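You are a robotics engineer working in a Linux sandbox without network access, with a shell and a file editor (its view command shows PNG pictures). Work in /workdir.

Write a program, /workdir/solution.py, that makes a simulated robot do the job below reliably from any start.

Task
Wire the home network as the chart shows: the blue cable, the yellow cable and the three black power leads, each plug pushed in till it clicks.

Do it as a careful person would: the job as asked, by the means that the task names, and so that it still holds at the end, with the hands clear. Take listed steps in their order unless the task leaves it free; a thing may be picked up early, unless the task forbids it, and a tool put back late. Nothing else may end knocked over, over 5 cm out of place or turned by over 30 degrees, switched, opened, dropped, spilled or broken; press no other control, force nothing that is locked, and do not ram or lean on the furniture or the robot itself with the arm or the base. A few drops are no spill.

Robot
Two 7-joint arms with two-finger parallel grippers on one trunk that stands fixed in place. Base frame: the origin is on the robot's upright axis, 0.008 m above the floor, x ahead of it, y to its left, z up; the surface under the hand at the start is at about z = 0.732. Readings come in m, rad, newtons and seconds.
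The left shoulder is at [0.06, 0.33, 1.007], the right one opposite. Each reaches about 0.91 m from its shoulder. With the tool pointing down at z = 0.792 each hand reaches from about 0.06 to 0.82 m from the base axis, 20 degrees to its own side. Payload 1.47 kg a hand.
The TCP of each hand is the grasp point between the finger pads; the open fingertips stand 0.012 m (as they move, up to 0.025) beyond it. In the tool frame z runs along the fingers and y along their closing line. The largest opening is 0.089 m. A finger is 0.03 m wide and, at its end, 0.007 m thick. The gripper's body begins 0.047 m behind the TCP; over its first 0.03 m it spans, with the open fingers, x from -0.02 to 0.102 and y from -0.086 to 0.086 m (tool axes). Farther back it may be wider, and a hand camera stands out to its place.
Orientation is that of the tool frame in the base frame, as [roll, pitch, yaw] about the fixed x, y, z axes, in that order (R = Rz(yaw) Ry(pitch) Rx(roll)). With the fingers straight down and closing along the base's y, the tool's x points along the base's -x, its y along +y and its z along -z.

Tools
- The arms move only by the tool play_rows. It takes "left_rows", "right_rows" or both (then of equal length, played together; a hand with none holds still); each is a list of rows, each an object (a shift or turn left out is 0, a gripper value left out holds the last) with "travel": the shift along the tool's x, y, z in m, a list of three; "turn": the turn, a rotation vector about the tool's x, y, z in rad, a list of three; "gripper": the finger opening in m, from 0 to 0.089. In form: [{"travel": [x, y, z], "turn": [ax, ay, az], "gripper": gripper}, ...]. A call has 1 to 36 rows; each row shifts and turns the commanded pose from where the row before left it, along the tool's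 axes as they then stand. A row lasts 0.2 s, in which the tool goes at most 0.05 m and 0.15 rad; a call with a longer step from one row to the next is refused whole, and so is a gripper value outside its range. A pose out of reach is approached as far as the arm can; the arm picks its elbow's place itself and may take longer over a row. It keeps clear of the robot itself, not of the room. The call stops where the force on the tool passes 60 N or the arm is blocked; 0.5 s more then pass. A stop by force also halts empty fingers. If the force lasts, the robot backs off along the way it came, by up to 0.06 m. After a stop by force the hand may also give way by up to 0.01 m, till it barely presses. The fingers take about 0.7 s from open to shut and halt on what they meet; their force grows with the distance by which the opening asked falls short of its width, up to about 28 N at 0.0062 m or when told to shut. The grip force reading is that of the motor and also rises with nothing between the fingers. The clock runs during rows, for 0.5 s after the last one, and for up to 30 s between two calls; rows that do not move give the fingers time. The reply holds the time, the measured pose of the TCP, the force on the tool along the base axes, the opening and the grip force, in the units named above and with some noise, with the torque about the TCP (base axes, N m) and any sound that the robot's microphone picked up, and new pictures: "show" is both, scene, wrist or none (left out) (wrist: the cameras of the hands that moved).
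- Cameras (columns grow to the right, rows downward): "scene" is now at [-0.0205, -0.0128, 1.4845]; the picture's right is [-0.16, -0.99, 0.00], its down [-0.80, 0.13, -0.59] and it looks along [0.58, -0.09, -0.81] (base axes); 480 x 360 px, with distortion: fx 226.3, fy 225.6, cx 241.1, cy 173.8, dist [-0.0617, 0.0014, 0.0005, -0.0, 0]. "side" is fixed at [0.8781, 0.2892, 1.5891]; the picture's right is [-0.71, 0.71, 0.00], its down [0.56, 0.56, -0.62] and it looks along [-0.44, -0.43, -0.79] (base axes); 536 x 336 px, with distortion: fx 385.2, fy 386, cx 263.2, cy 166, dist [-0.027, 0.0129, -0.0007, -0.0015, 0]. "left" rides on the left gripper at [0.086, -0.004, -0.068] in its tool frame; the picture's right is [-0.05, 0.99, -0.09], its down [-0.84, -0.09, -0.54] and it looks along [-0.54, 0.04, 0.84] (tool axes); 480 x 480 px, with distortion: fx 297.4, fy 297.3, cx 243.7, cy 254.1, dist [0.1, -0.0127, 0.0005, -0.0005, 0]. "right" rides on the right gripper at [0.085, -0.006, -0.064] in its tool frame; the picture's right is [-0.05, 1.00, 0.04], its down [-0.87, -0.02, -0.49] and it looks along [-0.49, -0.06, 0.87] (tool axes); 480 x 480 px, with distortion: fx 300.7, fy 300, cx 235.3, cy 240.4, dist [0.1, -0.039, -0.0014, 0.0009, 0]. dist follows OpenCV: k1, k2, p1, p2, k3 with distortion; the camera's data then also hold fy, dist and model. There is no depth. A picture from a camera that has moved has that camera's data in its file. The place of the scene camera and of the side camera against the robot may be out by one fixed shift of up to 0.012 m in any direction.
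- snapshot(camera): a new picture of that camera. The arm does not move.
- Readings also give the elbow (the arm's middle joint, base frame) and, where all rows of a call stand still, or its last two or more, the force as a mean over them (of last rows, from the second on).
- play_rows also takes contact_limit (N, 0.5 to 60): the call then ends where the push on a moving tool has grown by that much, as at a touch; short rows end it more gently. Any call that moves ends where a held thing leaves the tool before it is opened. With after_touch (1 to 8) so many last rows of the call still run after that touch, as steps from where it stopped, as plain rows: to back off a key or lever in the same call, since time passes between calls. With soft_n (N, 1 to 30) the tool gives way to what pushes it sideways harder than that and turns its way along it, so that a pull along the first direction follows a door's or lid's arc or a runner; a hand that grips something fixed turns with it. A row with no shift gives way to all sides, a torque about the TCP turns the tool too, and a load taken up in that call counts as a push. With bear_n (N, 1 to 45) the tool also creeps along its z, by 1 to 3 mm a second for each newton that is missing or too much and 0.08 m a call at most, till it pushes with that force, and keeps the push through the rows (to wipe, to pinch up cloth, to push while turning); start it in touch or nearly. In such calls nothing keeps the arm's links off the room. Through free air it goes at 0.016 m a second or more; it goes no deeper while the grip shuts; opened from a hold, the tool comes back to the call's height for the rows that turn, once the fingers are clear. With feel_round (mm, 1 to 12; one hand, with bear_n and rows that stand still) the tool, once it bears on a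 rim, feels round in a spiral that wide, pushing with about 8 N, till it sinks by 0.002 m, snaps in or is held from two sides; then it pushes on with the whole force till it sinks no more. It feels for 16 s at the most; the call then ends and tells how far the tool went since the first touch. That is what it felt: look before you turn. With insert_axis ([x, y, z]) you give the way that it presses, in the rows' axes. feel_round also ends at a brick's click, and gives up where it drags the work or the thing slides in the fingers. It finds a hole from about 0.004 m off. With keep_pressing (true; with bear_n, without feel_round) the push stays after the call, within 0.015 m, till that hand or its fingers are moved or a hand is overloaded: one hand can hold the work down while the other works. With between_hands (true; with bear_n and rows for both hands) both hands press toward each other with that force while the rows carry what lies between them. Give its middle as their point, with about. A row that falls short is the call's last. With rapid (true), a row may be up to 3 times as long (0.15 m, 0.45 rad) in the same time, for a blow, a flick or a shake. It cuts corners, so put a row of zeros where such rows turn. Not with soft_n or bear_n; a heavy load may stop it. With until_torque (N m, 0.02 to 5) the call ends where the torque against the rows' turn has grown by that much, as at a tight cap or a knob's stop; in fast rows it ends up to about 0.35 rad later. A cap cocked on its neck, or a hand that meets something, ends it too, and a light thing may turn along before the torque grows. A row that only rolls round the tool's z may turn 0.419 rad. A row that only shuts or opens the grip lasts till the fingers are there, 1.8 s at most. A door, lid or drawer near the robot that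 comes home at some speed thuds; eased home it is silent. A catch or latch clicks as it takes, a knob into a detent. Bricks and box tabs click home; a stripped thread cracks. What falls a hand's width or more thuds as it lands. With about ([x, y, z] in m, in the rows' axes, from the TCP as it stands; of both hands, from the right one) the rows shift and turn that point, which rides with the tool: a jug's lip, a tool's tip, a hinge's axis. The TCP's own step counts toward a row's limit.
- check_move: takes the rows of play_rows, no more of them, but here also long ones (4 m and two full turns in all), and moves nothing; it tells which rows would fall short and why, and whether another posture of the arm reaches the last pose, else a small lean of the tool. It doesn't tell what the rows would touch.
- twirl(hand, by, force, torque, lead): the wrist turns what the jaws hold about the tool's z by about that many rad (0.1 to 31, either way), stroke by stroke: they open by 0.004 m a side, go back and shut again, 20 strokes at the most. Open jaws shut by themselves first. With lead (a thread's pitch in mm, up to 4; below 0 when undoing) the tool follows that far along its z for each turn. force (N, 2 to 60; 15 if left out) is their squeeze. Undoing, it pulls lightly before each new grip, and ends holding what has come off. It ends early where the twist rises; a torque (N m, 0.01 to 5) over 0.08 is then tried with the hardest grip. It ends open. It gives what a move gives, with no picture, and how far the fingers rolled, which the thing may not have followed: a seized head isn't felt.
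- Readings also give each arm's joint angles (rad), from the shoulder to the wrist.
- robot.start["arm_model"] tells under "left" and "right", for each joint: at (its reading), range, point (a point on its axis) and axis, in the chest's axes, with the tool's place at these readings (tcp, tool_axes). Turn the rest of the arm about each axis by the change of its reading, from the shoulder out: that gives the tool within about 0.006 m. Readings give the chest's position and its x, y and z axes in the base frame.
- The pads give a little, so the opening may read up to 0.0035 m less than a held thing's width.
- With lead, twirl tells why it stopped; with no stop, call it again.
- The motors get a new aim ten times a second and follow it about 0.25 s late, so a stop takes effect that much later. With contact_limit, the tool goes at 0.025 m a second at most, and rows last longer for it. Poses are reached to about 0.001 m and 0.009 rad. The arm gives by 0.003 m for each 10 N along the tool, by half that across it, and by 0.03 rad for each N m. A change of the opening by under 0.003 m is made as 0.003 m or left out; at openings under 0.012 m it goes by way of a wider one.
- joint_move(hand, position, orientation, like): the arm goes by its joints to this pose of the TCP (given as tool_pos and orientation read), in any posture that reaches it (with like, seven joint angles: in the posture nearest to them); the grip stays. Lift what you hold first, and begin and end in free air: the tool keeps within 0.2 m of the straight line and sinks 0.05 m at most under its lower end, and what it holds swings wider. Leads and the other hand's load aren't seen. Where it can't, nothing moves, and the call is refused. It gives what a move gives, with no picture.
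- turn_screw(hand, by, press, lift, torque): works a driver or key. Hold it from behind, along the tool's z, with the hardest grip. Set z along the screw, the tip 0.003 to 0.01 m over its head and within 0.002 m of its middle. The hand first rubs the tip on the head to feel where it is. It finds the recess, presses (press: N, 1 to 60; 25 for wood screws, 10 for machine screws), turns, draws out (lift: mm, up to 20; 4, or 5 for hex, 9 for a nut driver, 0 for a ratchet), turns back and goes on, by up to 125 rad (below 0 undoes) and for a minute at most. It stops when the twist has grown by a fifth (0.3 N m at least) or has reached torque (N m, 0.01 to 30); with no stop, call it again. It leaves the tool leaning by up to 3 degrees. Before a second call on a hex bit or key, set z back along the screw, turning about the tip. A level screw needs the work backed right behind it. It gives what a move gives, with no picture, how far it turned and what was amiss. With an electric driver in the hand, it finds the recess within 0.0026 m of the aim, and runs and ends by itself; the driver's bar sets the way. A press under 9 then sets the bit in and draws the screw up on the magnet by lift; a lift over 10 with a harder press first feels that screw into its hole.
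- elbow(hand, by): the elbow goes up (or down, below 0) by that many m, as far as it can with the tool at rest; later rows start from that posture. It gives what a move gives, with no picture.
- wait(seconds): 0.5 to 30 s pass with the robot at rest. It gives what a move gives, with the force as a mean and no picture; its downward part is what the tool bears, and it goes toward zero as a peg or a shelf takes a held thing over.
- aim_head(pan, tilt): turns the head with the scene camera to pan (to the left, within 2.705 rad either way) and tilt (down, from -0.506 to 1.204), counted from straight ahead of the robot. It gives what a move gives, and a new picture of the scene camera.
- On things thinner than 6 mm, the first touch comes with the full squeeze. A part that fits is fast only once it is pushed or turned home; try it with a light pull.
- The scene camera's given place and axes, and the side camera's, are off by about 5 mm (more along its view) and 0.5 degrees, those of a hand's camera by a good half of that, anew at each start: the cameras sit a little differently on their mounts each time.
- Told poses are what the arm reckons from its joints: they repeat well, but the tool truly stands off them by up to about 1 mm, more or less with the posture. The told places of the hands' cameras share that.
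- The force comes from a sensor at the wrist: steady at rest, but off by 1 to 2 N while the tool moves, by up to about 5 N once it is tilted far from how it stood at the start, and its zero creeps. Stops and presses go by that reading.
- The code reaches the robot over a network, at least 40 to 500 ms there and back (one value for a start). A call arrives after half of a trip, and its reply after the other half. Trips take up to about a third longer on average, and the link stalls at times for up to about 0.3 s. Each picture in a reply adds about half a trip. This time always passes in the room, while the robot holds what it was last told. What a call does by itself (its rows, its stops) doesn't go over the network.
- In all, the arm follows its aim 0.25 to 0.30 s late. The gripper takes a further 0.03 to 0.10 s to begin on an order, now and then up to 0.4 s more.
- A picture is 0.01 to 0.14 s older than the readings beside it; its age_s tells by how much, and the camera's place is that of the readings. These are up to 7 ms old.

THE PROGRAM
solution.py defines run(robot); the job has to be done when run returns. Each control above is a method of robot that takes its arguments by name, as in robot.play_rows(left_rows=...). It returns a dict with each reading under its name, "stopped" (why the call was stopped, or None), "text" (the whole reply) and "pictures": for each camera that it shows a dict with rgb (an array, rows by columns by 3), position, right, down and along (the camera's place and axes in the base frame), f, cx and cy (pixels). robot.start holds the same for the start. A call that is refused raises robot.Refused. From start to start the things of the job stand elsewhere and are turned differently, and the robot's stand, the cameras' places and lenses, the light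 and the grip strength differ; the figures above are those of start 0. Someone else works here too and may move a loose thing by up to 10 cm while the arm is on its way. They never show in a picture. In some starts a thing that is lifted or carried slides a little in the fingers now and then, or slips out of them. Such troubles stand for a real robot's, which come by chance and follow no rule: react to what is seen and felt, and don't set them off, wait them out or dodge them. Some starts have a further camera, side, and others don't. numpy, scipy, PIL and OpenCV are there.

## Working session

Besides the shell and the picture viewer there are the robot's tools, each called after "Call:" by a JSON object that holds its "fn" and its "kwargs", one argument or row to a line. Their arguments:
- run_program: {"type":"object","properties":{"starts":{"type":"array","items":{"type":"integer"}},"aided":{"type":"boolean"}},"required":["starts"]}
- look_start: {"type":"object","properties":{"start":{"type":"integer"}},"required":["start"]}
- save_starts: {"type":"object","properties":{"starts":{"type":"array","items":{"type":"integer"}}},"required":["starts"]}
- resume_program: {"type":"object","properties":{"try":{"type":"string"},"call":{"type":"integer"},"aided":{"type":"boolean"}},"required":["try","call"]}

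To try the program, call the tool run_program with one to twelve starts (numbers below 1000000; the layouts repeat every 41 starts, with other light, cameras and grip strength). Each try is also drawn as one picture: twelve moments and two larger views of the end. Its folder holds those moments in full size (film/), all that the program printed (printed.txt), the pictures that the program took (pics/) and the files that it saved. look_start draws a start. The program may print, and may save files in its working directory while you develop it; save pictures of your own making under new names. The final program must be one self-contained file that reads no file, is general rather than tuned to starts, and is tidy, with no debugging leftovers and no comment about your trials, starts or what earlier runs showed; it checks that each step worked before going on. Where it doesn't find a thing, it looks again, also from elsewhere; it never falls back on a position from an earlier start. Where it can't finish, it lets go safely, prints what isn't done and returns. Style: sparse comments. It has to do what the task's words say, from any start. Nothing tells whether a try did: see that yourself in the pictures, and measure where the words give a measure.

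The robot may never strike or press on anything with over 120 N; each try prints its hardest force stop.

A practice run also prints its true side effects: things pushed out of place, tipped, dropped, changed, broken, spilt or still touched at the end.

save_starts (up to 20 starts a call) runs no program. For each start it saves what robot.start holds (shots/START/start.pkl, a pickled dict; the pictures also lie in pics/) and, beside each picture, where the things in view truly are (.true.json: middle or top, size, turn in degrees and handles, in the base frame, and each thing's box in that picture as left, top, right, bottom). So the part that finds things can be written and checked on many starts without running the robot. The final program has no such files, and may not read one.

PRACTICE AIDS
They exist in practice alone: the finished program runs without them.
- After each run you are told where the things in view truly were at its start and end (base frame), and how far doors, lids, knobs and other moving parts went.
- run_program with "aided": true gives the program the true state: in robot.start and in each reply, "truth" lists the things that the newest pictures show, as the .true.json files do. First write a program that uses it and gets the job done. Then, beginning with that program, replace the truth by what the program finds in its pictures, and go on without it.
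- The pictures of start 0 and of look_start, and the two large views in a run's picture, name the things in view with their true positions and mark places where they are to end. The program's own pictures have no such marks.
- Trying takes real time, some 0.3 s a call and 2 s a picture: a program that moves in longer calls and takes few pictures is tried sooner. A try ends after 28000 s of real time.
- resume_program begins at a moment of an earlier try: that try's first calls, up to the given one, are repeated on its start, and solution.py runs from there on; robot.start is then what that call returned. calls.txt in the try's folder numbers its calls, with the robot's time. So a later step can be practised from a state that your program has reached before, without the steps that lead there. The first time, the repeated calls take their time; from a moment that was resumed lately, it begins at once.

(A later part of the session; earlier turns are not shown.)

```bash
cd /workdir/dev && cat p5_arms.py && cat p6_plan.py
```

```text
# ---------------------------------------------------------------- arms

TIP = np.array([0, 0, 0.0246])
EASY_POSTURE = np.array([0.9, -0.4, -0.4, 2.0, -0.2, 1.5, -2.5])


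class Arms:
    """Moves the hands through stances and keeps the latest readings."""

    def __init__(self, robot):
        self.robot = robot
        self.reading = dict(robot.start)
        self.sounds = ''
        self.aim = {hand: self.stance(hand, 0.0) for hand in HANDS}
        self.shoulder = {hand: np.add(robot.start['chest position'], robot.start['arm_model'][hand]['point'][0])
                         for hand in HANDS}
        self.shift, self.eye, self.fits = {}, {}, {hand: [] for hand in HANDS}
        for hand in HANDS:
            self.calibrate(hand)

    def call(self, name, **arguments):
        reply = getattr(self.robot, name)(**arguments)
        kept = {k: v for k, v in self.reading.items() if k.startswith(('left_', 'right_'))}
        self.reading = {**kept, **reply}
        self.sounds += str(reply.get('heard') or '')
        return self.reading

    def stance(self, hand, near_yaw=None):
        point, axes = tool_pose(self.reading, hand)
        yaw, lean, pitch = Rotation.from_matrix(axes @ FINGERS_DOWN).as_euler('ZXY')
        near_yaw = self.aim[hand][3] if near_yaw is None else near_yaw
        return np.r_[point, near_yaw + wrap(yaw - near_yaw), -pitch, lean]

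    def opening(self, hand):
        return self.reading[hand + '_grip_width']

    def pictured(self, hand):
        if hand not in (self.reading.get('pictures') or {}):
            self.call('snapshot', camera=hand)
        return self.reading

    def view(self, hand, reading=None):
        return View(reading or self.pictured(hand), hand, self.shift[hand])

    def calibrate(self, hand):
        view = View(self.pictured(hand), hand)
        shift, quality = camera_shift(view)
        self.fits[hand].append((quality, shift @ view.tool))
        least = max(0.5, max(q for q, _ in self.fits[hand]) - 0.15)
        self.shift[hand] = np.median([s for q, s in self.fits[hand] if q >= least] or [np.zeros(3)], 0)
        self.eye[hand] = (view.eye - view.tcp) @ view.tool + self.shift[hand]

    def stretch(self, hand, stances):
        """The share of the arm's comfortable reach that stances take."""
        down = tool_axes(*stances[..., 3:].T)[..., 2]
        arm = stances[..., :3] - 0.15 * down - self.shoulder[hand]
        along = (arm * down).sum(-1)
        return np.hypot(along, np.sqrt((arm * arm).sum(-1) - along ** 2) - 0.076) / 0.628

    def rows(self, hand, way, step, swing=0.125):
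        rows, last = [], self.aim[hand]
        for goal in way:
            change = goal - last
            count = max(np.linalg.norm(change[:3]) / step, (np.hypot(*change[3:5]) + abs(change[5])) / swing, 1)
            for here in np.linspace(last, goal, int(np.ceil(count)) + 1)[1:]:
                axes = tool_axes(*last[3:])
                rows.append({'travel': ((here - last)[:3] @ axes).tolist(),
                             'turn': Rotation.from_matrix(axes.T @ tool_axes(*here[3:])).as_rotvec().tolist()})
                last = here
        return rows

    def can_move(self, hand, way):
        reply = self.robot.check_move(**{hand + '_rows': self.rows(hand, way, 0.2, 0.7)[:36]})
        return 'would fall short' not in reply['text']

    def move(self, ways, step=0.045, opening=None, look=False, **options):
        """Plays each hand's way, all at once, and tells whether they got to its end."""
        rows = {hand: self.rows(hand, way, step) for hand, way in ways.items()}
        count = max(map(len, rows.values())) + look
        for hand in rows:
            rows[hand] += [{} for _ in range(count - len(rows[hand]))]
            if opening is not None:
                rows[hand][0]['gripper'] = opening
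        for first in range(0, count, 36):
            show = {'show': 'wrist'} if look and first + 36 >= count else {}
            self.call('play_rows', **{h + '_rows': r[first:first + 36] for h, r in rows.items()}, **show, **options)
            arrived = not self.reading['stopped'] and 'out of reach' not in self.reading['text']
            if not arrived:
                break
        for hand, way in ways.items():
            self.aim[hand] = way[-1] if arrived else self.stance(hand, (self.aim[hand][3] + way[-1][3]) / 2)
        return arrived

    def grip(self, hand, opening):
        self.call('play_rows', **{hand + '_rows': [{'gripper': opening}]})
        return self.opening(hand)

    def ease(self, hand):
        """Brings an arm whose joints have wandered back to an easy posture."""
        off = np.abs(self.reading[hand + '_joint angles'] - EASY_POSTURE)
        if (off > [1.9, 1.5, 1.9, 2.0, 1.6, 1.25, 2.0]).any():
            try:
                self.call('joint_move', hand=hand, position=[0.4, SIDE[hand] * 0.3, 1.1],
                          orientation=[np.pi, 0, np.pi], like=EASY_POSTURE.tolist())
            except self.robot.Refused:
                return
            self.aim[hand] = self.stance(hand, 0.0)


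# ---------------------------------------------------------------- planning

CARRY_HEIGHT = 0.065
ROOMY = 0.075       # a plug this far from the devices can be taken even when the sockets are full


@dataclass
class Hold:
    """A plug in a hand: its tip in the tool frame, and the hand's tilt and extra yaw when the plug is level."""
    hand: str
    plug: Plug
    tip: np.ndarray
    tilt: float
    turn: float
    firm: bool

    def at(self, tip, yaw, lean=0.0):
        return stance(tip, yaw + self.turn, self.tilt, lean, of=self.tip)


def in_room(points, stances):
    """Tool frame points for each of several stances."""
    return np.einsum('nij,kj->nki', tool_axes(*stances[:, 3:].T), points) + stances[:, None, :3]


def backed(one, by):
    return np.r_[one[:3] - by * tool_axes(*one[3:])[:, 2], one[3:]]


def moved(one, by):
    return np.r_[one[:3] + by, one[3:]]


def within_wrist(hand, bench, stances):
    """The same finger positions, with the hand turned half round where the wrist needs that."""
    yaw = wrap(stances[:, 3] - bench.yaw)
    flip = SIDE[hand] * yaw < -0.5
    turned = np.c_[stances[:, :3], bench.yaw + yaw + flip * np.pi * SIDE[hand], stances[:, 4:]]
    turned[flip, 4:] *= -1
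    return turned


def hand_outline(opening):
    profile = [(0.015, 0.007, 0), (0.0155, 0.012, 0.016), (0.0175, 0.015, 0.03), (0.018, 0.019, 0.046),
               (0.018, 0.033, 0.061), (0.018, 0.04, 0.072)]
    fingers = [lattice([-x, 0, x], [-opening / 2 - y, opening / 2 + y], [TIP[2] - back]) for x, y, back in profile]
    return np.concatenate(fingers + [lattice([-0.028, 0.028], [-0.065, 0, 0.065], [-0.047]),
                                     lattice([0.065, 0.105], [-0.025, 0.025], [-0.047, -0.09]),
                                     lattice([-0.07, 0.05], [-0.05, 0.05], [-0.1])])


def clearance(bench, taken, stances, opening, device_top=0.074):
    """How far the hand stays from the devices, the aerials, the chart and the plugs in the taken sockets."""
    along, out, up = bench.coordinates(in_room(hand_outline(opening), stances))
    blocks = [(-0.06, 0.76, 0.002, device_top), (0.53, 0.75, -0.06, 0.2), (0.0, 0.72, -0.115, 0.3)]
    blocks += [(s - 0.008, s + 0.008, 0.042, 0.052) for s in taken]
    gaps = [np.max([first - along, along - last, out - front, up - top], 0) for first, last, front, top in blocks]
    return np.min(gaps, (0, 2))


def clutter(views, stances, inner, opening):
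    """The share of the fingertips' way, down and shut, that something seems to lie in."""
    across = np.linspace(inner, opening / 2 + 0.008, 6)
    points = lattice(span(0.016, 0.002), np.r_[across, -across], TIP[2] - np.array([0.0005, 0.004, 0.008]))
    blocked = ramp(occupied(views, in_room(points, stances)), 0.4, 0.75)
    return blocked.reshape(len(stances), -1, 3).max(2).mean(1)


def plug_grasps(plug, floor, opening):
    """Stances that take a plug by its sides; how much of a side the pad covers; whether they leave its end free."""
    half, axes = np.array(plug.kind.half), plug_axes(np.r_[plug.pose[:5], 0])
    shift, tilt, lean, lift = lattice([-0.007, -0.011, -0.016, -0.02, 0, 0.007, 0.013, 0.019],
                                      [0.12, 0.04, 0.25, 0.4, -0.2, -0.4], span(0.3, 0.1), [0.0015, 0.0055]).T
    tool = tool_axes(plug.pose[3], tilt, lean)
    down = tool_axes(plug.pose[3], 0 * tilt, lean)[:, :, 2]
    tips = plug.place + shift[:, None] * axes[:, 0]
    lowest = tips[:, 2] - 0.0145 * np.abs(tool[:, 2, 0]) - (opening / 2 + 0.007) * np.abs(tool[:, 2, 1])
    tips = tips + down * np.minimum((lowest - floor - lift) / -down[:, 2], half[2] + 0.002)[:, None]
    side = plug.place + lattice(np.linspace(-1, 1, 15), [0], np.linspace(-0.93, 0.93, 12)) * half @ axes.T
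    x, _, z = np.einsum('nki,nij->jnk', side - tips[:, None], tool)
    covered = ((np.abs(x) < 0.015) & (z < -0.0005)).mean(1)
    level = tilt - plug.pose[4]
    ready = (shift < -0.005) & (level > 0) & (level < 0.48) & (np.abs(lean) < 0.15) & (covered > 0.3)
    return np.c_[tips - tool @ TIP, np.full_like(tilt, plug.pose[3]), tilt, lean], covered, ready


def crowding(views, poses):
    """How much lies where plugs at these poses (x, y, z, yaw) and the fingers round them would be."""
    patch = lattice(span(0.039, 0.003), span(0.03, 0.003), [0])
    weight = np.exp(-(patch[:, 0] / 0.034) ** 4 - (patch[:, 1] / 0.024) ** 4)
    shown = seen(views, 'any', placed(patch, poses))
    return np.where(np.isfinite(shown).any(0), ramp(known_mean(shown), 0.1, 0.6), 0.5) @ weight / weight.sum()
```

```bash
cd /workdir/dev && cat p7_job.py && cat wrap.py && cat build.sh mk.sh v.sh
```

```text
# ---------------------------------------------------------------- the job

class Wiring:
    def __init__(self, robot):
        self.arms = Arms(robot)
        self.bench = None
        self.sockets = np.zeros((len(SOCKET_Y), 3))
        self.links = []
        self.plugs = [Plug(colour) for colour in ['black'] * 6 + ['yellow'] * 2 + ['blue'] * 2]
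        self.views = []
        self.hold = None

    # ---- getting about

    def camera(self, hand, along, out, up, tilt):
        return stance(self.bench.point(along, out, up), self.bench.yaw, tilt, of=self.arms.eye[hand])

    def over(self, hand, goal, height=0.115):
        """A way to the goal that keeps the hand high, and away from the devices while it turns."""
        start, way = self.arms.aim[hand], []
        turning = abs(goal[3] - start[3]) > 0.3
        for one in (start, goal):
            _, out, up = self.bench.coordinates(one[:3])
            high = moved(one, UP * max(0, height - up))
            way.append([high, moved(high, self.bench.out * max(0, 0.09 - out) * turning)])
        way = [start] + way[0] + way[1][::-1] + [goal]
        return [b for a, b in zip(way, way[1:]) if not np.allclose(a, b)] or [goal]

    def look(self, goals):
        if not self.arms.move({hand: self.over(hand, goal) for hand, goal in goals.items()}, opening=OPEN, look=True):
            for hand, goal in goals.items():
                self.arms.move({hand: self.over(hand, goal)}, contact_limit=15)
        return [paint(self.arms.view(hand), self.bench) for hand in goals]

    def park(self, *hands):
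        goals = {hand: self.camera(hand, 0.35 - SIDE[hand] * 0.47, 0.23, 0.27, 0.05) for hand in hands}
        ways = {hand: self.over(hand, goal) for hand, goal in goals.items() if not np.allclose(goal, self.arms.aim[hand])}
        if ways:
            self.arms.move(ways)

    def withdraw(self, hand):
        start = backed(self.arms.aim[hand], 0.035)
        up = self.bench.coordinates(start[:3])[2]
        self.arms.move({hand: [start, moved(start, UP * max(0.005, 0.115 - up))]}, step=0.02)

    def taken(self):
        return [self.bench.coordinates(self.sockets[plug.socket])[0] for plug in self.plugs if plug.seated]

    def nearest_hand(self, point):
        return min(HANDS, key=lambda hand: np.linalg.norm(point - self.arms.shoulder[hand]))

    # ---- getting to know the place

    def find_devices(self):
        for hand in HANDS:
            self.arms.ease(hand)
        for x, y, z, tilt in ((0.36, 0.25, 1.04, 0.1), (0.42, 0.2, 1.08, 0.15), (0.32, 0.3, 1.1, 0.1)):
            self.arms.move({hand: [stance(np.array([x, SIDE[hand] * y - 0.03, z]), 0.0, tilt)] for hand in HANDS},
                           opening=OPEN, look=True)
            for hand in HANDS:
                self.arms.calibrate(hand)
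            row, match = find_row([self.arms.view(hand) for hand in HANDS])
            dbg('row', row, match)
            if match > 0.25:
                self.bench = Bench(row, row[2] - SOCKET_HEIGHT)
                if self.measure_sockets():
                    return
        raise Stuck('the devices were not found')

    def measure_sockets(self):
        matches = np.zeros(len(SOCKET_Y))
        for devices in ((0, 2), (1, 3)):
            readings = {hand: [] for hand in HANDS}
            for aside, *rest in ((-0.04, 0.15, 0.14, 0.42), (0, 0.105, 0.195, 0.1), (0.04, 0.15, 0.14, 0.42)):
                self.look({hand: self.camera(hand, aside - SOCKET_Y[SOCKET_DEVICE == device].mean(), *rest)
                           for hand, device in zip(HANDS, devices)})
                for hand in HANDS:
                    self.arms.calibrate(hand)
                    readings[hand].append(self.arms.reading)
            for hand, device in zip(HANDS, devices):
                views, own = [self.arms.view(hand, reading) for reading in readings[hand]], SOCKET_DEVICE == device
                self.sockets[own], matches[own] = find_sockets(views, self.bench.row, device)
        x, y, z = self.sockets.T
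        line = np.polyfit(y, x, 1)
        dbg('sockets', matches, (np.polyval(line, y) - x) * 1000, (z - z.mean()) * 1000, np.diff(y) * -1000)
        if matches.mean() < 0.7 or np.abs(np.polyval(line, y) - x).max() > 0.004 or np.ptp(z) > 0.007:
            return False
        row = np.array([np.polyval(line, y[0]), y[0], z.mean(), -np.arctan(line[0])])
        self.bench = Bench(row, row[2] - SOCKET_HEIGHT)
        return True

    def read_links(self):
        readings = []
        for hand, along, out in (('left', 0.3, 0.15), ('left', 0.38, 0.17), ('left', 0.24, 0.13),
                                 ('right', 0.46, 0.13), ('right', 0.38, 0.15), ('right', 0.32, 0.19)):
            self.park(OTHER[hand])
            links = read_chart(self.look({hand: self.camera(hand, along, out, 0.27, 0.85)})[0], self.bench.row)
            dbg('chart', links)
            if links:
                readings.append(sorted(links))
                if readings.count(readings[-1]) > 1:
                    break
        if not readings:
            raise Stuck('the chart could not be read')
        self.links = sorted(max(readings, key=readings.count), key=lambda link: (
            list(KINDS).index(link[0]), abs(SOCKET_Y[link[1]] + SOCKET_Y[link[2]] - SOCKET_Y[-1])))

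    def touch_table(self):
        """Finds the table's height with the shut fingers, at a bare spot for each hand."""
        heights = []
        for hand in HANDS:
            self.park(OTHER[hand])
            spots = self.bench.point(*lattice(0.35 - SIDE[hand] * np.arange(0.1, 0.38, 0.02),
                                              np.arange(0.07, 0.25, 0.01), [0]).T)
            spot = spots[crowding(self.views, np.c_[spots, np.full(len(spots), self.bench.yaw)]).argmin()]
            down = stance(spot, self.bench.yaw, of=TIP)
            self.arms.move({hand: self.over(hand, moved(down, UP * 0.025))}, opening=0.015)
            self.arms.move({hand: [moved(down, UP * 0.005)]}, step=0.004, contact_limit=5)
            if not self.arms.move({hand: [moved(down, UP * -0.007)]}, step=0.001, contact_limit=3.5):
                heights.append(self.arms.stance(hand)[2] - TIP[2])
            dbg('touch', hand, heights, self.bench.table, self.arms.reading[hand + '_contact_force'])
            self.withdraw(hand)
        heights = [h for h in heights if abs(h - self.bench.table) < 0.005 and h < min(heights) + 0.0022]
        if heights:
            self.bench = Bench(self.bench.row, np.mean(heights))

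    # ---- finding plugs

    def loose(self, colour=None):
        return [plug for plug in self.plugs if not plug.seated and colour in (None, plug.colour)]

    def survey(self):
        self.views = []
        for aside, *rest in ((0.35, 0.27, 0.27, -0.15), (0.15, 0.27, 0.27, -0.15),
                             (0.15, 0.21, 0.25, 0.05), (0.35, 0.21, 0.25, 0.05)):
            self.views += self.look({hand: self.camera(hand, 0.35 - SIDE[hand] * aside, *rest) for hand in HANDS})
        along = np.arange(-0.13, 0.86, 0.002)[None]
        table = self.bench.point(along, np.arange(0.004, 0.34, 0.002)[:, None], 0.007)
        tops = self.bench.point(along, np.arange(-0.08, 0.01, 0.002)[:, None], 0.078)
        for colour in KINDS:
            plugs = self.loose(colour)
            found = find_plugs(self.views, colour, table) if plugs else []
            if sum(other.match > 0.4 for other in found) < len(plugs):
                found += [other for other in find_plugs(self.views, colour, tops) if other.match > 0.5]
            follow(plugs, found)
            dbg('survey', colour, np.round([f.match for f in found[:9]], 2), [tell(self, p) for p in plugs])
        for hand in HANDS:
            self.arms.ease(hand)

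    def inspect(self, hand, plug):
        """Measures a plug from close by. Returns the views, or None if it isn't where it was."""
        along, out, up = self.bench.coordinates(plug.place)
        up = 0.078 if up > 0.06 else 0.007
        views = []
        for aside, nearer, tilt in ((-0.07, 0.08, -0.05), (0.07, 0.08, -0.05), (0, -0.02, -0.22)):
            views += self.look({hand: self.camera(
                hand, along + SIDE[hand] * aside, max(out + nearer, 0.075), up + 0.188, tilt)})
        near = span(0.016, 0.002)
        found = find_plugs(views, plug.colour, self.bench.point(along + near, out + near[:, None], up), close=True)
        found = [other for other in found if other.match > 0.3]
        if not found:
            dbg('inspect: none')
            return None
        best = max(found, key=lambda other: other.match - 20 * np.linalg.norm((other.place - plug.place)[:2]))
        raw = best.pose.copy()  # dbg
        settle(views, self.bench, best)
        plug.pose, plug.match = best.pose, best.match
        dbg('inspect', tell(self, plug, True), 'raw', round((raw[2] - self.bench.table) * 1000, 1), raw[4:])
        return views

    # ---- taking and laying down

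    def hand_for(self, plug):
        """The hand that best reaches both the plug and its socket, else the one nearest the plug."""
        effort = {}
        for hand in HANDS if plug.socket is not None else ():
            flip = SIDE[hand] * wrap(plug.pose[3] - self.bench.yaw) < -0.5
            mouth = self.sockets[plug.socket] + self.bench.out * 0.012
            stretch = self.arms.stretch(hand, np.array([stance(plug.place, plug.pose[3], 0.25, of=TIP),
                                                        stance(mouth, self.bench.yaw, 0.25, of=TIP)])).max()
            if stretch < 1:
                effort[hand] = stretch + 0.3 * flip
        return min(effort, key=effort.get) if effort else self.nearest_hand(plug.place)

    def fits_socket(self, hand, stances):
        return (self.arms.stretch(hand, stances) < 1) & (clearance(self.bench, [], stances, 0.015, 0.0) > 0)

    def plan_grasp(self, hand, plug, views, to_use):
        """The best stance for taking the plug, the opening, whether it suits the socket, and how cluttered it is."""
        opening = 2 * plug.kind.half[1] + 0.011
        up = self.bench.coordinates(plug.place)[2]
        floor = up - plug.kind.half[2] if up > 0.06 else 0.0
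        stances, covered, ready = plug_grasps(plug, self.bench.table + floor, opening)
        stances = within_wrist(hand, self.bench, stances)
        gap = clearance(self.bench, self.taken(), stances, opening, floor - 0.006 if floor else 0.074)
        able = (gap > 0.003) & (covered > 0.14) & (self.arms.stretch(hand, stances) < 1.015)
        if not able.any():
            return None
        stances, covered, ready, gap = stances[able], covered[able], ready[able], gap[able]
        if plug.socket is not None:
            mouth = self.sockets[plug.socket] + self.bench.out * 0.012
            ready &= self.fits_socket(hand, np.array([
                stance(mouth, one[3] - wrap(plug.pose[3] - self.bench.yaw), one[4], of=TIP) for one in stances]))
        blocked = clutter(views, stances, plug.kind.half[1] + 0.0025, opening)
        cost = (12 * blocked - covered + 0.5 * np.abs(stances[:, 5]) + 0.2 * np.abs(np.abs(stances[:, 4]) - 0.12)
                + 0.4 * (to_use & ~ready) + 30 * np.maximum(0, 0.008 - gap))
        k = cost.argmin()
        dbg('grasp', stances[k], 'cov %.2f ready %d blocked %.3f gap %.3f' % (covered[k], ready[k], blocked[k], gap[k]))
        return stances[k], opening, bool(ready[k]), blocked[k]

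    def fetch(self, plug, to_use):
        """Takes a plug in hand; where it can't be got at, shifts it instead. Tells whether it is held."""
        plug.tries += 1
        hand = self.hand_for(plug) if plug.tries % 3 else self.nearest_hand(plug.place)
        dbg('FETCH', hand, tell(self, plug), 'socket', plug.socket, 'tries', plug.tries)
        self.park(OTHER[hand])
        views = self.inspect(hand, plug)
        if not views:
            return False
        grasp = self.plan_grasp(hand, plug, views, to_use)
        if (not grasp or grasp[3] > 0.045 or plug.tries % 4 == 0) and self.tow(plug, views):
            return False
        if not grasp:
            self.shove(plug)
            return False
        return self.pick(hand, plug, *grasp[:3])

    def pick(self, hand, plug, goal, opening, ready):
        arms = self.arms
        if not arms.move({hand: self.over(hand, backed(goal, 0.042))}, step=0.03, opening=opening, look=True):
            return False
        view = paint(arms.view(hand), self.bench)
        pose, match = climb(lambda poses: outline_match([view], plug.colour, poses, 0.0015),
                            plug.pose, [0.0007, 0.0007, 0, 0.03, 0, 0], 1)
        dbg('hover', match, (pose - plug.pose)[:4] * 1000)
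        if match < 0.4 * plug.match or np.linalg.norm(pose[:3] - plug.place) > 0.004:
            self.withdraw(hand)
            return False
        if arms.move({hand: [backed(goal, 0.014)]}, step=0.005, contact_limit=6):
            arms.move({hand: [goal]}, step=0.002, contact_limit=5)
        short = np.linalg.norm(arms.stance(hand)[:3] - goal[:3])
        width = arms.grip(hand, 0) if short < 0.005 else 0
        spare = width - 2 * plug.kind.half[1]
        dbg('pick short %.4f width %.4f' % (short, width), arms.reading[hand + '_contact_force'])
        if not -0.004 < spare < 0.0022:
            arms.grip(hand, opening)
            self.withdraw(hand)
            return False
        point, tool = tool_pose(arms.reading, hand)
        axis = plug.axis @ tool
        self.hold = Hold(hand, plug, (plug.tip - point) @ tool * [1, 0, 1], np.arctan(-axis[2] / axis[0]),
                         np.pi * SIDE[hand] * (axis[0] > 0), ready and short < 0.003 and abs(spare) < 0.0012)
        arms.move({hand: [backed(arms.aim[hand], 0.028)]}, step=0.01)
        return self.holding()

    def holding(self):
        if self.hold and self.arms.opening(self.hold.hand) < 0.009:
            dbg('LOST', self.arms.opening(self.hold.hand))
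            self.release()
        return self.hold is not None

    def release(self):
        hand, kind, self.hold = self.hold.hand, self.hold.plug.kind, None
        self.arms.grip(hand, 2 * kind.half[1] + 0.011)
        self.withdraw(hand)

    def held(self):
        """The held plug's tip and yaw; its pose is brought up to date."""
        hold, now = self.hold, self.arms.stance(self.hold.hand)
        tip, yaw, kind = now[:3] + tool_axes(*now[3:]) @ hold.tip, now[3] - hold.turn, hold.plug.kind
        hold.plug.pose = np.r_[tip - heading(yaw) * (kind.half[0] + kind.nose), yaw, 0, 0]
        return tip, yaw

    def carry(self, *goals):
        hand = self.hold.hand
        way = self.over(hand, goals[0], CARRY_HEIGHT + self.hold.tip[2]) + list(goals[1:])
        arrived = self.arms.move({hand: way}, step=0.022)
        self.held()
        return self.holding() and arrived

    def partner(self, plug):
        others = [a + b - plug.socket for _, a, b in self.links if plug.socket in (a, b)]
        return next((other for other in self.plugs if other.socket in others), None)
< truncated lines 286-307 >
...owd[(cost[best] + 4 * crowd).argmin()])
        if self.carry(moved(stances[k], UP * 0.02)):
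            self.arms.move({hold.hand: [stances[k]]}, step=0.003, contact_limit=4)
        if self.hold:
            self.set_down()

    def set_down(self):
        """Lowers the held plug onto whatever is under it and lets go."""
        hand = self.hold.hand
        drop = self.held()[0][2] - self.bench.table - self.hold.plug.kind.half[2]
        if drop > 0.012:
            self.arms.move({hand: [moved(self.arms.aim[hand], -UP * drop)]}, step=0.003, contact_limit=4)
            self.held()
        self.release()

    # ---- shifting a plug that can't be got at

    def tow(self, plug, close_views):
        """Drags a plug to a freer place by its cord. Tells whether there was a place to take the cord."""
        bench, arms, opening = self.bench, self.arms, 0.018
        views = close_views + self.views
        cord = trace_cord(views, bench, plug, 0.34)[2:]
        if not len(cord):
            return False
        hand = self.nearest_hand(plug.place)
        stances = within_wrist(hand, bench, np.c_[cord[:, :2], np.full(len(cord), bench.table + TIP[2]),
                                                  cord[:, 3] + np.pi, np.zeros((len(cord), 2))])
        leash = np.linalg.norm(cord[:, :3] - plug.place, axis=1)
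        gap = clearance(bench, self.taken(), stances, opening)
        cost = leash + 2 * clutter(views, stances + np.r_[UP * 0.002, 0, 0, 0], plug.kind.cord + 0.004, opening)
        cost += (gap < 0.003) + (bench.coordinates(cord[:, :3])[1] > 0.295) + (arms.stretch(hand, stances) > 1.01)
        k = cost.argmin()
        dbg('tow cord', len(cord), 'leash', leash[k], 'cost', cost[k], bench.coordinates(cord[k, :3]))
        if cost[k] > 0.6:
            return False
        way = cord[k, :3] - plug.place
        turn, travel = lattice(span(1.2, 0.1), np.arange(0.04, 0.17, 0.01)).T
        yaws = np.arctan2(way[1], way[0]) + turn
        places = np.r_[plug.place[:2], bench.table + 0.003] + heading(yaws) * travel[:, None]
        ends = places + heading(yaws) * leash[k]
        along, out, _ = bench.coordinates(ends)
        cost = (travel + 0.03 * np.abs(turn) + 1.5 * crowding(views, np.c_[places, yaws])
                + 4 * np.maximum(0, ROOMY + 0.01 - bench.coordinates(places)[1])
                + (np.abs(out - 0.18) > 0.11) + (np.abs(along - 0.35) > 0.42))
        j = cost.argmin()
        dbg('tow to', bench.coordinates(places[j]), along[j], out[j], turn[j], cost[j])
        end = np.r_[ends[j, :2], stances[k, 2] + 0.02, stances[k, 3:]]
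        end[3] = bench.yaw + SIDE[hand] * max(-0.5, SIDE[hand] * (end[3] + turn[j] / 2 - bench.yaw))
        self.park(OTHER[hand])
        if arms.move({hand: self.over(hand, backed(stances[k], 0.04))}, step=0.03, opening=opening):
            if arms.move({hand: [backed(stances[k], 0.004)]}, step=0.004, contact_limit=6):
                arms.move({hand: [backed(stances[k], -0.003)]}, step=0.001, contact_limit=3.5)
            arms.move({hand: [backed(arms.stance(hand), 0.0004)]})
            width = arms.grip(hand, 0)
            dbg('pinch', width, arms.stance(hand)[2] - stances[k, 2], arms.reading[hand + '_contact_force'])
            arms.move({hand: [backed(stances[k], 0.02), end]}, step=0.012)
            arms.move({hand: [backed(arms.aim[hand], -0.012)]}, step=0.004, contact_limit=5)
            arms.grip(hand, 0.03)
        self.withdraw(hand)
        return True

    def shove(self, plug):
        """Pushes a plug by its tip, along and away from the plank, so that its cord bows out."""
        bench, arms, hand = self.bench, self.arms, self.nearest_hand(plug.place)
        along, out, _ = bench.coordinates(plug.tip)
        toward = -np.sign(plug.axis @ bench.along)

        def at(on, away):
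            point = bench.point(along + toward * (on - 0.007), max(out, 0.0175) + away, 0.003)
            return stance(point, bench.yaw, 0.1, of=TIP)
        dbg('shove')
        self.park(OTHER[hand])
        if (arms.move({hand: self.over(hand, backed(at(-0.01, 0.005), 0.04))}, step=0.03, opening=0)
                and arms.move({hand: [at(-0.01, 0.003), at(-0.006, 0)]}, step=0.003, contact_limit=5)):
            arms.move({hand: [at(0.006, 0), at(0.075, 0.018)]}, step=0.004, contact_limit=8)
        self.withdraw(hand)

    # ---- telling the black leads apart

    def tug(self, others):
        """Draws the held plug outward while the other hand watches the far plugs. Returns the one that follows."""
        bench, hold = self.bench, self.hold
        plug, watcher = hold.plug, OTHER[hold.hand]
        spread = [bench.coordinates(other.place)[0] for other in others]
        middle = (min(spread) + max(spread)) / 2
        grid = bench.point(middle + span(0.28, 0.002), np.arange(0.004, 0.32, 0.002)[:, None], 0.007)

        def watch():
            follow(others, find_plugs([paint(self.arms.view(watcher), bench)], 'black', grid))
            return np.array([other.place for other in others])
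        self.look({watcher: self.camera(watcher, middle, 0.28, 0.32, 0.05)})
        before = watch()
        tip, yaw = self.held()
        along, out, _ = bench.coordinates(tip)
        last = 0.35 - SIDE[hold.hand] * 0.46
        for along in np.linspace(along, last, int(abs(last - along) / 0.02) + 2)[1:]:
            arrived = self.arms.move({hold.hand: [hold.at(bench.point(along, max(out, 0.08), 0.035), yaw)]}, step=0.01)
            self.held()
            if not self.holding() or not arrived:
                return None
            now = watch()
            came = ((now - before) * unit(plug.place - before)).sum(1)
            apart = np.linalg.norm(now - plug.place, axis=1)
            dbg('tug', round(along, 3), came * 1000, apart, [round(o.match, 2) for o in others])
            for other, distance in zip(others, apart):
                if other.match and distance > plug.kind.length + 0.015:
                    plug.strangers.add(other)
                    other.strangers.add(plug)
            ranked = sorted(((c, other) for c, other in zip(came, others) if other not in plug.strangers),
                            key=lambda pair: -pair[0])
            if not ranked:
                return None
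            if ranked[0][0] > (0.008 if len(ranked) == 1 else max(0.035, 3 * ranked[1][0])):
                return ranked[0][1]
        return ranked[0][1] if len(ranked) == 1 or ranked[0][0] > max(0.015, 4 * ranked[1][0]) else None

    def choose_lead(self, link):
        """Settles which two plugs make the link. One of them may be in hand afterwards."""
        colour, *sockets = link

        def along(plug):
            return self.bench.coordinates(plug.place)[0]
        free = [plug for plug in self.loose(colour) if plug.socket is None]
        if any(plug.pose is None for plug in free):
            return
        pair = sorted(free, key=along)
        if len(free) > 2:
            left, right = pair[:len(free) // 2], pair[len(free) // 2:]
            plug = max(free, key=lambda p: min(0.44 - abs(along(p) - 0.35), 0.2) + 0.2 * p.match - 0.08 * p.tries)
            if not self.fetch(plug, True):
                return
            pair = [plug, self.tug(right if plug in left else left)]
            dbg('PAIR', [p and tell(self, p) for p in pair])
            if pair[1] is None:
                return
        for plug, socket in zip(sorted(pair, key=along), sockets):
            plug.socket = socket

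    # ---- plugging in

    def insert(self):
        """Pushes the held plug into its socket till it clicks, and lets go. Keeps hold of it if it doesn't."""
        arms, bench, hold = self.arms, self.bench, self.hold
        hand, plug, mouth = hold.hand, hold.plug, self.sockets[hold.plug.socket]

        def at(out, up=0.0):
            return hold.at(mouth + bench.out * out + UP * up, bench.yaw)

        def depth():
            return (mouth - self.held()[0]) @ bench.out

        def push(force, step):
            further = plug.kind.nose - depth() + 0.003 + force * 0.00017
            arms.move({hand: [moved(arms.aim[hand], -bench.out * further)]}, step=step, contact_limit=force)
            dbg('push', force, 'depth %.1f' % (depth() * 1000), (arms.stance(hand) - at(0)) * 1000, arms.opening(hand))

        def clicked():
            return arms.sounds.count('snap') > clicks
        if not hold.firm or not self.fits_socket(hand, at(-plug.kind.nose)[None])[0]:
            return
        if not self.carry(at(0.08, 0.02), at(0.012, 0.018), at(0.008)):
            return
        dbg('before', tell(self, plug, True))
        clicks = arms.sounds.count('snap')
        push(22, 0.002)
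        if not clicked() and depth() > 0.002:
            push(46, 0.001)
        if not clicked() and self.holding() and depth() < plug.kind.nose:
            arms.move({hand: [at(0.003)]}, step=0.003)
            arms.call('play_rows', **{hand + '_rows': [{}] * 3}, bear_n=25, feel_round=6, about=hold.tip.tolist(),
                      insert_axis=(-bench.out @ tool_axes(*at(0)[3:])).tolist())
            arms.aim[hand] = arms.stance(hand)
            dbg('FEEL', 'depth %.1f' % (depth() * 1000), (arms.stance(hand) - at(0)) * 1000, arms.opening(hand))
            if not clicked():
                push(46, 0.001)
        if clicked():
            plug.seated = True
            dbg('SEATED', plug.socket)
            self.release()
        elif self.hold:
            arms.move({hand: [moved(arms.aim[hand], bench.out * 0.03)]}, step=0.003)
            self.holding()

    # ---- the whole job

    def step(self):
        """Does the next thing there is to do. Tells whether there was any."""
        cramped = [plug for plug in self.loose() if plug.match and plug.tries < 6 and plug.socket is None
                   and self.bench.coordinates(plug.place)[1] < ROOMY]
        waiting = [link for link in self.links
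                   if sum(plug.seated and plug.socket in link[1:] for plug in self.plugs) < 2]
        if cramped:
            if self.fetch(max(cramped, key=lambda p: abs(self.bench.coordinates(p.place)[1]) - 0.02 * p.tries), False):
                self.lay_down()
        elif waiting:
            link = min(waiting, key=lambda one: sum(p.tries for p in self.loose() if p.socket in one[1:]) // 8)
            if not any(plug.socket in link[1:] for plug in self.plugs):
                self.choose_lead(link)
            ends = [plug for plug in self.loose() if plug.socket in link[1:]]
            if ends and (self.hold or self.fetch(min(ends, key=lambda p: p.tries // 3), True)):
                self.insert()
            if self.hold:
                self.lay_down()
        return bool(waiting)

    def work(self):
        self.find_devices()
        self.read_links()
        self.survey()
        self.touch_table()
        for _ in range(45):
            if not self.step():
                return
            self.survey()

    def finish(self):
        if self.hold:
            self.set_down()
        if self.bench:
            self.park(*HANDS)


def run(robot):
    job = Wiring(robot)
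    try:
        job.work()
    except (Stuck, robot.Refused) as reason:
        print('Stopped:', reason)
    job.finish()
    for plug in job.loose():
        print('Not done: a %s plug is not plugged in' % plug.colour)


import pickle as _pk, time as _tm, traceback as _tb
_run = run
class _Proxy:
    def __init__(s, robot):
        s._r = robot; s.start = robot.start; s.Refused = robot.Refused; s.t0 = _tm.time(); s.n = 0; s.t = 0; s.truth = {}
        s.f = open('log.pks', 'wb'); s._put('start', {}, robot.start)
    def _put(s, name, k, r):
        r = dict(r)
        r['pictures'] = {c: {**p, 'rgb': cv2.imencode('.jpg', p['rgb'][..., ::-1], [1, 96, cv2.IMWRITE_JPEG_SAMPLING_FACTOR, cv2.IMWRITE_JPEG_SAMPLING_FACTOR_444])[1], 'jpg': 1} for c, p in (r.get('pictures') or {}).items()}
        if r.get('truth'): s.truth[s.n] = r['truth']
        tag = '/'.join(f.name for f in _tb.extract_stack()[-8:-2] if f.name not in ('call', 'move', 'run', '<module>', 'view', 'work', 'step'))
        _pk.dump((tag, name, r, k), s.f); s.f.flush()
    def __getattr__(s, name):
        def f(**k):
            r = getattr(s._r, name)(**k); s.n += 1; s._put(name, k, r); s.t = r.get('t', s.t)
            if r.get('heard'): dbg('HEARD', r['heard'])
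            if r.get('stopped') and 'changed by as much' not in r['stopped']: dbg('STOP', r['stopped'][:170])
            if name == 'joint_move': dbg('JOINT_MOVE')
            for l in r['text'].split('\n'):
                if 'out of reach' in l: dbg('SHORT', l[:250])
            return r
        return f
def tell(job, p, fine=False):
    if p.pose is None: return None
    s, d, h = job.bench.coordinates(p.place) * 1000
    o = '%s%d(%d,%d,%d,%d m%.2f' % (p.colour[2], job.plugs.index(p), s, d, h, np.degrees(wrap(p.pose[3] - job.bench.yaw)), p.match)
    T = [t for n, ts in _P.truth.items() if n > _P.n - (1 if fine else 4) for t in ts if 'plug' in t['name'] and p.colour in t['name']]
    if T:
        t = min(T, key=lambda t: np.linalg.norm(t['centre'] - p.place)); a = heading(np.radians(t['yaw'] + 90))
        e = (p.place - t['centre'] + a * .0015 * (p.colour != 'black')) * 1000; ay = np.degrees(wrap(p.pose[3] - np.radians(t['yaw'] + 90)))
        if fine or np.linalg.norm(e) > 8 or abs(ay) > 20: o += ' %s %.1f %.1f %.1f %d t%d' % ('e' if np.linalg.norm(e) < 3 and abs(ay) < 6 else 'ERR', e @ a, np.cross(a, e)[2], e[2], ay, t['tilt'])
    return o + ')'
def dbg(*a):
    with np.printoptions(precision=3, suppress=True, linewidth=400):
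        print('[c%d t%.0f r%.0f]' % (_P.n, _P.t, _tm.time() - _P.t0), *[round(float(x), 4) if isinstance(x, float) else x for x in a], flush=True, file=_D)
_step = Wiring.step
def _logged_step(job):
    with open('state.pks', 'ab') as f:
        _pk.dump((_P.n, job.bench.row, job.bench.table, job.sockets, job.links, job.arms.shift, job.arms.eye, dict(job.arms.aim),
                  [{**vars(p), 'strangers': [job.plugs.index(q) for q in p.strangers]} for p in job.plugs]), f)
    if _tm.time() - _P.t0 > _LIMIT: raise Stuck('dev time limit')
    return _step(job)
Wiring.step = _logged_step
_LIMIT = 2400
def run(robot):
    global _P, _D
    _D = open('dbg.txt', 'w'); _P = _Proxy(robot)
    _run(_P)
    print('real time %.0f' % (_tm.time() - _P.t0))
cd /workdir/dev; sh mk.sh; cat src.py wrap.py > ../solution.py; cd ..; python3 -c "import solution"
cd /workdir/dev; cat p[0-9]_*.py > src.py
#!/bin/sh
# v.sh dir from to : compact log
awk -v a=${2:-0} -v b=${3:-99999} '{c=substr($1,3)+0; if(c>=a && c<=b) print}' /workdir/runs/$1/dbg.txt | grep -v -e ' survey ' -e ' hover ' -e HEARD.snap -e 'sank and bears' -e ' sockets ' -e ' chart '| sed -e 's/np.float64//g' -e 's/ r[0-9]*\]/]/' -e 's/hand out of reach, approached as far as the arm can//' -e 's/(1 is at the shoulder)//' -e 's/; the commanded pose is now the measured one//' -e 's/  */ /g' | cut -c1-170
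```

```bash
cd /workdir/dev && sed -n 278,312p p7_job.py; cat util.py; ls ../runs | tail -30; ls ../shots | head -60
```

```text
        way = self.over(hand, goals[0], CARRY_HEIGHT + self.hold.tip[2]) + list(goals[1:])
        arrived = self.arms.move({hand: way}, step=0.022)
        self.held()
        return self.holding() and arrived

    def partner(self, plug):
        others = [a + b - plug.socket for _, a, b in self.links if plug.socket in (a, b)]
        return next((other for other in self.plugs if other.socket in others), None)

    def lay_down(self):
        """Lays the held plug on a bare spot, within reach of the hand that is to plug it in."""
        hold, bench = self.hold, self.bench
        plug, yaw = hold.plug, self.held()[1]
        along, out, turn = lattice(np.arange(-0.05, 0.76, 0.015), np.arange(0.1, 0.26, 0.01), span(0.5, 0.5)).T
        yaws = bench.yaw + np.clip(yaw - bench.yaw + turn, -1.9, 1.9)
        places = bench.point(along, out, 0.003)
        tips = places + heading(yaws) * (plug.kind.half[0] + plug.kind.nose) + UP * (plug.kind.half[2] - 0.0025)
        stances = np.c_[tips - tool_axes(yaws + hold.turn, hold.tilt) @ hold.tip, yaws + hold.turn,
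                        np.tile([hold.tilt, 0], (len(yaws), 1))]
        way = places - plug.place
        cost = np.linalg.norm(way, axis=1) + np.maximum(0, -way @ plug.axis) / 2 + 0.06 * np.abs(turn)
        cost += 10 * np.maximum(0, self.arms.stretch(hold.hand, stances) - 0.96)
        cost += SIDE[hold.hand] * (stances[:, 3] - bench.yaw) < -0.5
        if plug.socket is not None:
            cost += 10 * np.maximum(0, self.arms.stretch(self.nearest_hand(self.sockets[plug.socket]), stances) - 0.88)
            cost += 10 * np.maximum(0, np.linalg.norm(places - self.partner(plug).place, axis=1) - plug.kind.length + 0.05)
        best = np.argsort(cost)[:700]
        crowd = crowding(self.views, np.c_[places, yaws][best])
        k = best[(cost[best] + 4 * crowd).argmin()]
        dbg('lay down', along[k], out[k], yaws[k], 'crowd', crowd[(cost[best] + 4 * crowd).argmin()])
        if self.carry(moved(stances[k], UP * 0.02)):
            self.arms.move({hold.hand: [stances[k]]}, step=0.003, contact_limit=4)
        if self.hold:
            self.set_down()

import pickle, json, numpy as np, cv2, glob, os
def load(n): return pickle.load(open(f'/workdir/shots/{n}/start.pkl','rb'))
def truth(n):
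    out={}
    for f in glob.glob(f'/workdir/shots/{n}/pics/*.true.json'):
        for t in json.load(open(f))['things']:
            out[(t['name'],tuple(t['centre']))]=t
    return list(out.values())
def save(name,rgb,s=1):
    if s!=1: rgb=cv2.resize(rgb,None,fx=s,fy=s,interpolation=cv2.INTER_CUBIC)
    if rgb.ndim==2: rgb=np.dstack([rgb]*3)
    cv2.imwrite('/workdir/v/'+name+'.png',np.ascontiguousarray(rgb[...,::-1]))
def tile(ims,n):
    h=max(i.shape[0] for i in ims); w=max(i.shape[1] for i in ims)
    r=(len(ims)+n-1)//n
    o=np.zeros((r*h,n*w,3),np.uint8)
    for k,i in enumerate(ims):
        if i.ndim==2: i=np.dstack([i]*3)
        o[k//n*h:k//n*h+i.shape[0],k%n*w:k%n*w+i.shape[1]]=i
    return o
def lab(im,t):
    im=np.ascontiguousarray(im.copy()); cv2.putText(im,str(t),(3,15),0,.5,(255,255,0),1); return im
def rundir(k): return sorted(glob.glob('/workdir/runs/%03d_*'%k))[0]
def log(k): return pickle.load(open(rundir(k)+'/log.pkl','rb'))
def pics(k): return [(t,c,p) for t,n,r in log(k) for c,p in (r.get('pictures') or {}).items()]
class Cam:
    def __init__(s,p):
        s.rgb=p['rgb']; s.o=np.array(p['position'],float)
        R=np.array([p['right'],p['down'],p['along']],float); u,_,vt=np.linalg.svd(R); s.R=u@vt
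        s.K=np.array([[p['f'],0,p['cx']],[0,p.get('fy',p['f']),p['cy']],[0,0,1.]]); s.d=np.array(p.get('dist',[0]*5),float)
    def px(s,P):
        c=(np.asarray(P,float)-s.o)@s.R.T
        z=np.maximum(c[...,2],1e-3); x=c[...,0]/z; y=c[...,1]/z; r=np.minimum(x*x+y*y,2.2)
        k1,k2,p1,p2,k3=s.d; g=1+r*(k1+r*(k2+r*k3))
        u=x*g+2*p1*x*y+p2*(r+2*x*x); v=y*g+p1*(r+2*y*y)+2*p2*x*y
        return np.stack([s.K[0,0]*u+s.K[0,2],s.K[1,1]*v+s.K[1,2]],-1)
    def ray(s,uv):
        n=cv2.undistortPoints(np.array(uv,float).reshape(-1,1,2),s.K,s.d).reshape(-1,2)
        d=np.c_[n,np.ones(len(n))]@s.R; d/=np.linalg.norm(d,axis=1)[:,None]
        return d.reshape(np.shape(uv)[:-1]+(3,))
    def sample(s,P,img=None):
        m=s.px(P).astype(np.float32)
        return cv2.remap(s.rgb if img is None else img,m[...,0],m[...,1],cv2.INTER_CUBIC)
def tri(obs):
    A=np.zeros((3,3)); b=np.zeros(3)
    for c,uv in obs:
        d=c.ray(uv); M=np.eye(3)-np.outer(d,d); A+=M; b+=M@c.o
    P=np.linalg.solve(A,b)
    return P,[np.round(c.px(P)-uv,1) for c,uv in obs]
def grid(o,u,v,us,vs): return np.asarray(o)+np.asarray(us)[None,:,None]*np.asarray(u)+np.asarray(vs)[:,None,None]*np.asarray(v)
from scipy.spatial.transform import Rotation as Rot
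def pose(r,h): return np.array(r[h+'_tool_pos']),Rot.from_euler('xyz',r[h+'_orientation']).as_matrix()
STARTS=[n for n in range(41) if n!=8]
def log2(k):
    d=rundir(k) if isinstance(k,int) else k
    f=open(d+'/log.pks','rb');out=[]
    while 1:
        try: e=pickle.load(f)
        except Exception: return out
        for c,p in e[2]['pictures'].items(): e[2]['pictures'][c]=Lazy(p)
        if out:
            for k_,v in out[-1][2].items():
                if k_.startswith(('left_','right_')): e[2].setdefault(k_,v)
        out.append(e)
class Lazy(dict):
    def __getitem__(s,k):
        v=dict.__getitem__(s,k)
        return cv2.imdecode(v,1)[...,::-1 if s.get('jpg') else 1] if k=='rgb' else v
def states(d):
    f=open(d+'/state.pks','rb'); S=[]
    while 1:
        try: S.append(pickle.load(f))
        except Exception: return S
D10=[1,3,5,6,19,24,32,40]
def data10(n):
    from src import View
    d='/workdir/runs/010_start%d'%n; L=log2(d); row,S,tz,shift,T=pickle.load(open(d+'/meta.pkl','rb'))
    T.sort(key=lambda t:-t['centre'][1]); V=lambda i,h:View(L[i][2],h,shift[h])
    survey=[V(i,h) for h in ('left','right') for i in (8,7)]
    close=[[V(9+3*(k%5)+j,'left' if k<5 else 'right') for j in range(3)] for k in range(10)]
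    return row,tz,T,V(6,'left'),survey,close,L
def surveys(d):
    """(state, bench, views) for each step of a run"""
    from src import View,Bench,paint
    L=log2(d)
    for st in states(d):
        idx=[i for i in range(st[0]+1) if 'survey' in L[i][0] and L[i][2]['pictures']]
        k=len(idx)-1
        while k and idx[k]-idx[k-1]<4 and idx[-1]-idx[k-1]<8: k-=1
        b=Bench(st[1],st[2])
        yield st,b,(lambda st=st,b=b,ii=idx[k:]:[paint(View(L[i][2],h,st[5][h]),b) for i in ii for h in L[i][2]['pictures']])
006_start19
006_start25
006_start26
006_start4
007_start10
007_start26
007_start4
008_start12
008_start26
008_start3
009_start12
009_start13
009_start14
009_start25
009_start26
009_start37
010_start1
010_start19
010_start24
010_start3
010_start32
010_start40
010_start5
010_start6
011_start0
011_start17
011_start2
011_start34
011_start35
011_start4
0
1
10
11
12
13
14
15
16
17
18
19
2
20
21
22
23
24
25
26
27
28
29
3
30
31
32
33
34
35
36
37
38
39
4
40
41
42
43
5
6
7
82
83
9
```

```bash
cd /workdir/dev && cat sv.py crop.py t_plug.py; grep -n "SOCKET_" p2_row.py | head; wc -l p*.py
```

```text
# sv.py run c1 c2 ... : rectified mosaics of the surveys ending at or before these calls
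import sys; from util import *; from src import *
d='/workdir/runs/'+sys.argv[1]; L=log2(d); S=[]
f=open(d+'/state.pks','rb')
while 1:
    try: S.append(pickle.load(f))
    except Exception: break
b=Bench(S[0][1],S[0][2]); shift=S[0][5]; ims=[]
def mosaic(views,px=0.001):
    g=b.point(np.arange(-0.17,0.85,px)[None],np.arange(-0.05,0.36,px)[:,None],0.004); tot=0; W=0
    for v in views:
        im=v.at(v.masked(v.rgb),g); w=np.isfinite(im[...,0])/np.linalg.norm(g-v.eye,axis=2)**40
        tot=tot+np.nan_to_num(im)*w[...,None]; W=W+w
    return np.clip(tot/np.maximum(W,1e-9)[...,None],0,255).astype(np.uint8)
for c in map(int,sys.argv[2:]):
    idx=[i for i in range(c+1) if 'survey' in L[i][0] and L[i][2]['pictures']]
    k=len(idx)-1
    while k and idx[k]-idx[k-1]<4 and idx[-1]-idx[k-1]<8: k-=1
    views=[View(L[i][2],h,shift[h]) for i in idx[k:] for h in L[i][2]['pictures']]
    ims.append(lab(mosaic(views,0.0014),idx[-1]))
save('a',tile(ims,2))
# crop.py run  c:s,d[,half] ... : crops round a bench point from the pictures of these calls
import sys; from util import *; from src import *
d='/workdir/runs/'+sys.argv[1]; L=log2(d); S=states(d); b=Bench(S[0][1],S[0][2]); shift=S[0][5]; ims=[]
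for a in sys.argv[2:]:
    cs,p=a.split(':'); p=list(map(float,p.split(','))); r=int(p[2]) if len(p)>2 else 60
    c0,c1=(list(map(int,cs.split('-')))*2)[:2]
    for c in range(c0,c1+1):
        for h in L[c][2]['pictures']:
            v=View(L[c][2],h,shift[h]); u=v.pixel(b.point(p[0]/1000,p[1]/1000,0.006))
            if (u>-20).all() and (u<500).all():
                im=cv2.getRectSubPix(v.rgb,(2*r,2*r),tuple(map(float,u))); im=np.clip(im*170/np.percentile(im,80),0,255).astype(np.uint8)
                ims.append(lab(cv2.resize(im,(300,300),interpolation=cv2.INTER_CUBIC),'%d %s'%(c,h[0])))
save('a',tile(ims,min(4,len(ims))))
from util import *
from src import *
import time
np.set_printoptions(precision=2,suppress=True,linewidth=200)
ims=[];E=[]
for n in D10:
    row,tz,T,ch,sv,cl,L=data10(n); B=Bench(row,tz); t0=time.time()
    for v in sv: paint(v,B)
    G=B.point(np.arange(-.13,.83,.002)[None],np.arange(.004,.34,.002)[:,None],.007)
    ims.append((np.dstack([known_mean(seen(sv,c,G)) for c in ('black','yellow','blue')])*255).astype(np.uint8))
    o=[]
    for c in KINDS:
        for p in find_plugs(sv,c,G):
            t=min(T,key=lambda t:np.linalg.norm(t['centre']-p.place)); e=np.linalg.norm(t['centre']-p.place); a=abs(wrap(np.radians(t['yaw']+90)-p.pose[3]))
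            o.append('%s%.2f%s'%(c[2],p.match,'X' if e>.008 else 'F' if a>.3 else ''))
    print(n,*o,round(time.time()-t0,1)); t0=time.time()
    for t,vs in zip(T,cl):
        for v in vs: paint(v,B)
        c=t['name'].split()[0]; s,d,h=B.coordinates(np.array(t['centre']))
        P=find_plugs(vs,c,B.point(s+span(.016,.002)[None],d+span(.016,.002)[:,None],h),True)
        if not P: print('none',t);continue
        p=P[0]; a=heading(np.radians(t['yaw']+90)); dd=p.place-(t['centre']-a*.0015*(c!='black'))
        e=np.r_[dd@a*1000,np.cross(a,dd)[2]*1000,dd[2]*1000,np.degrees([wrap(p.pose[3]-np.radians(t['yaw']+90)),p.pose[4]-np.radians(90-t['tilt']),p.pose[5]]),p.match]; E.append(e)
        if (np.abs(e[:6])>[2,2,2,4,6,15]).any() or p.match<.6: print('  ',c,vs[0].hand,e,round(d,3))
    print('   t',round(time.time()-t0,1))
E=np.array(E);print(E.mean(0),E.std(0))
save('a',tile(ims,2),2)
6:SOCKET_Y = -0.001 * np.array([0, 60, 154, 197.8, 241.5, 287.2, 383, 430.8, 478.6, 574.5, 620.1, 660, 700])
7:SOCKET_ROUND = np.array([1, 0, 0, 0, 0, 1, 1, 1, 1, 1, 0, 0, 0], bool)
8:SOCKET_DEVICE = np.array([0, 0, 1, 1, 1, 1, 2, 2, 2, 3, 3, 3, 3])
10:SOCKET_HEIGHT = 0.0445
25:    pairs += [((-0.03, y, -SOCKET_HEIGHT), (-0.002, y, -0.03)) for y in np.linspace(0.02, -0.71, 14)]
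31:    if SOCKET_ROUND[index]:
37:    pairs = np.stack([rim + margin * out, rim - margin * out], 1) + [SOCKET_Y[index], 0]
65:    poses[:, :3] -= heading(poses[:, 3] + np.pi / 2) * SOCKET_Y[-1] / 2
67:    holes = pair_score(views, 0.8, np.concatenate([socket_pairs(i, 0.0025) for i in range(len(SOCKET_Y))]), 0.5)
75:        near[:, 0] += near[:, 3] * SOCKET_Y[-1] / 2 - near[:, 2]
  195 p1_cam.py
  100 p2_row.py
   56 p3_chart.py
  223 p4_plugs.py
  109 p5_arms.py
   94 p6_plan.py
  537 p7_job.py
 1314 total
```

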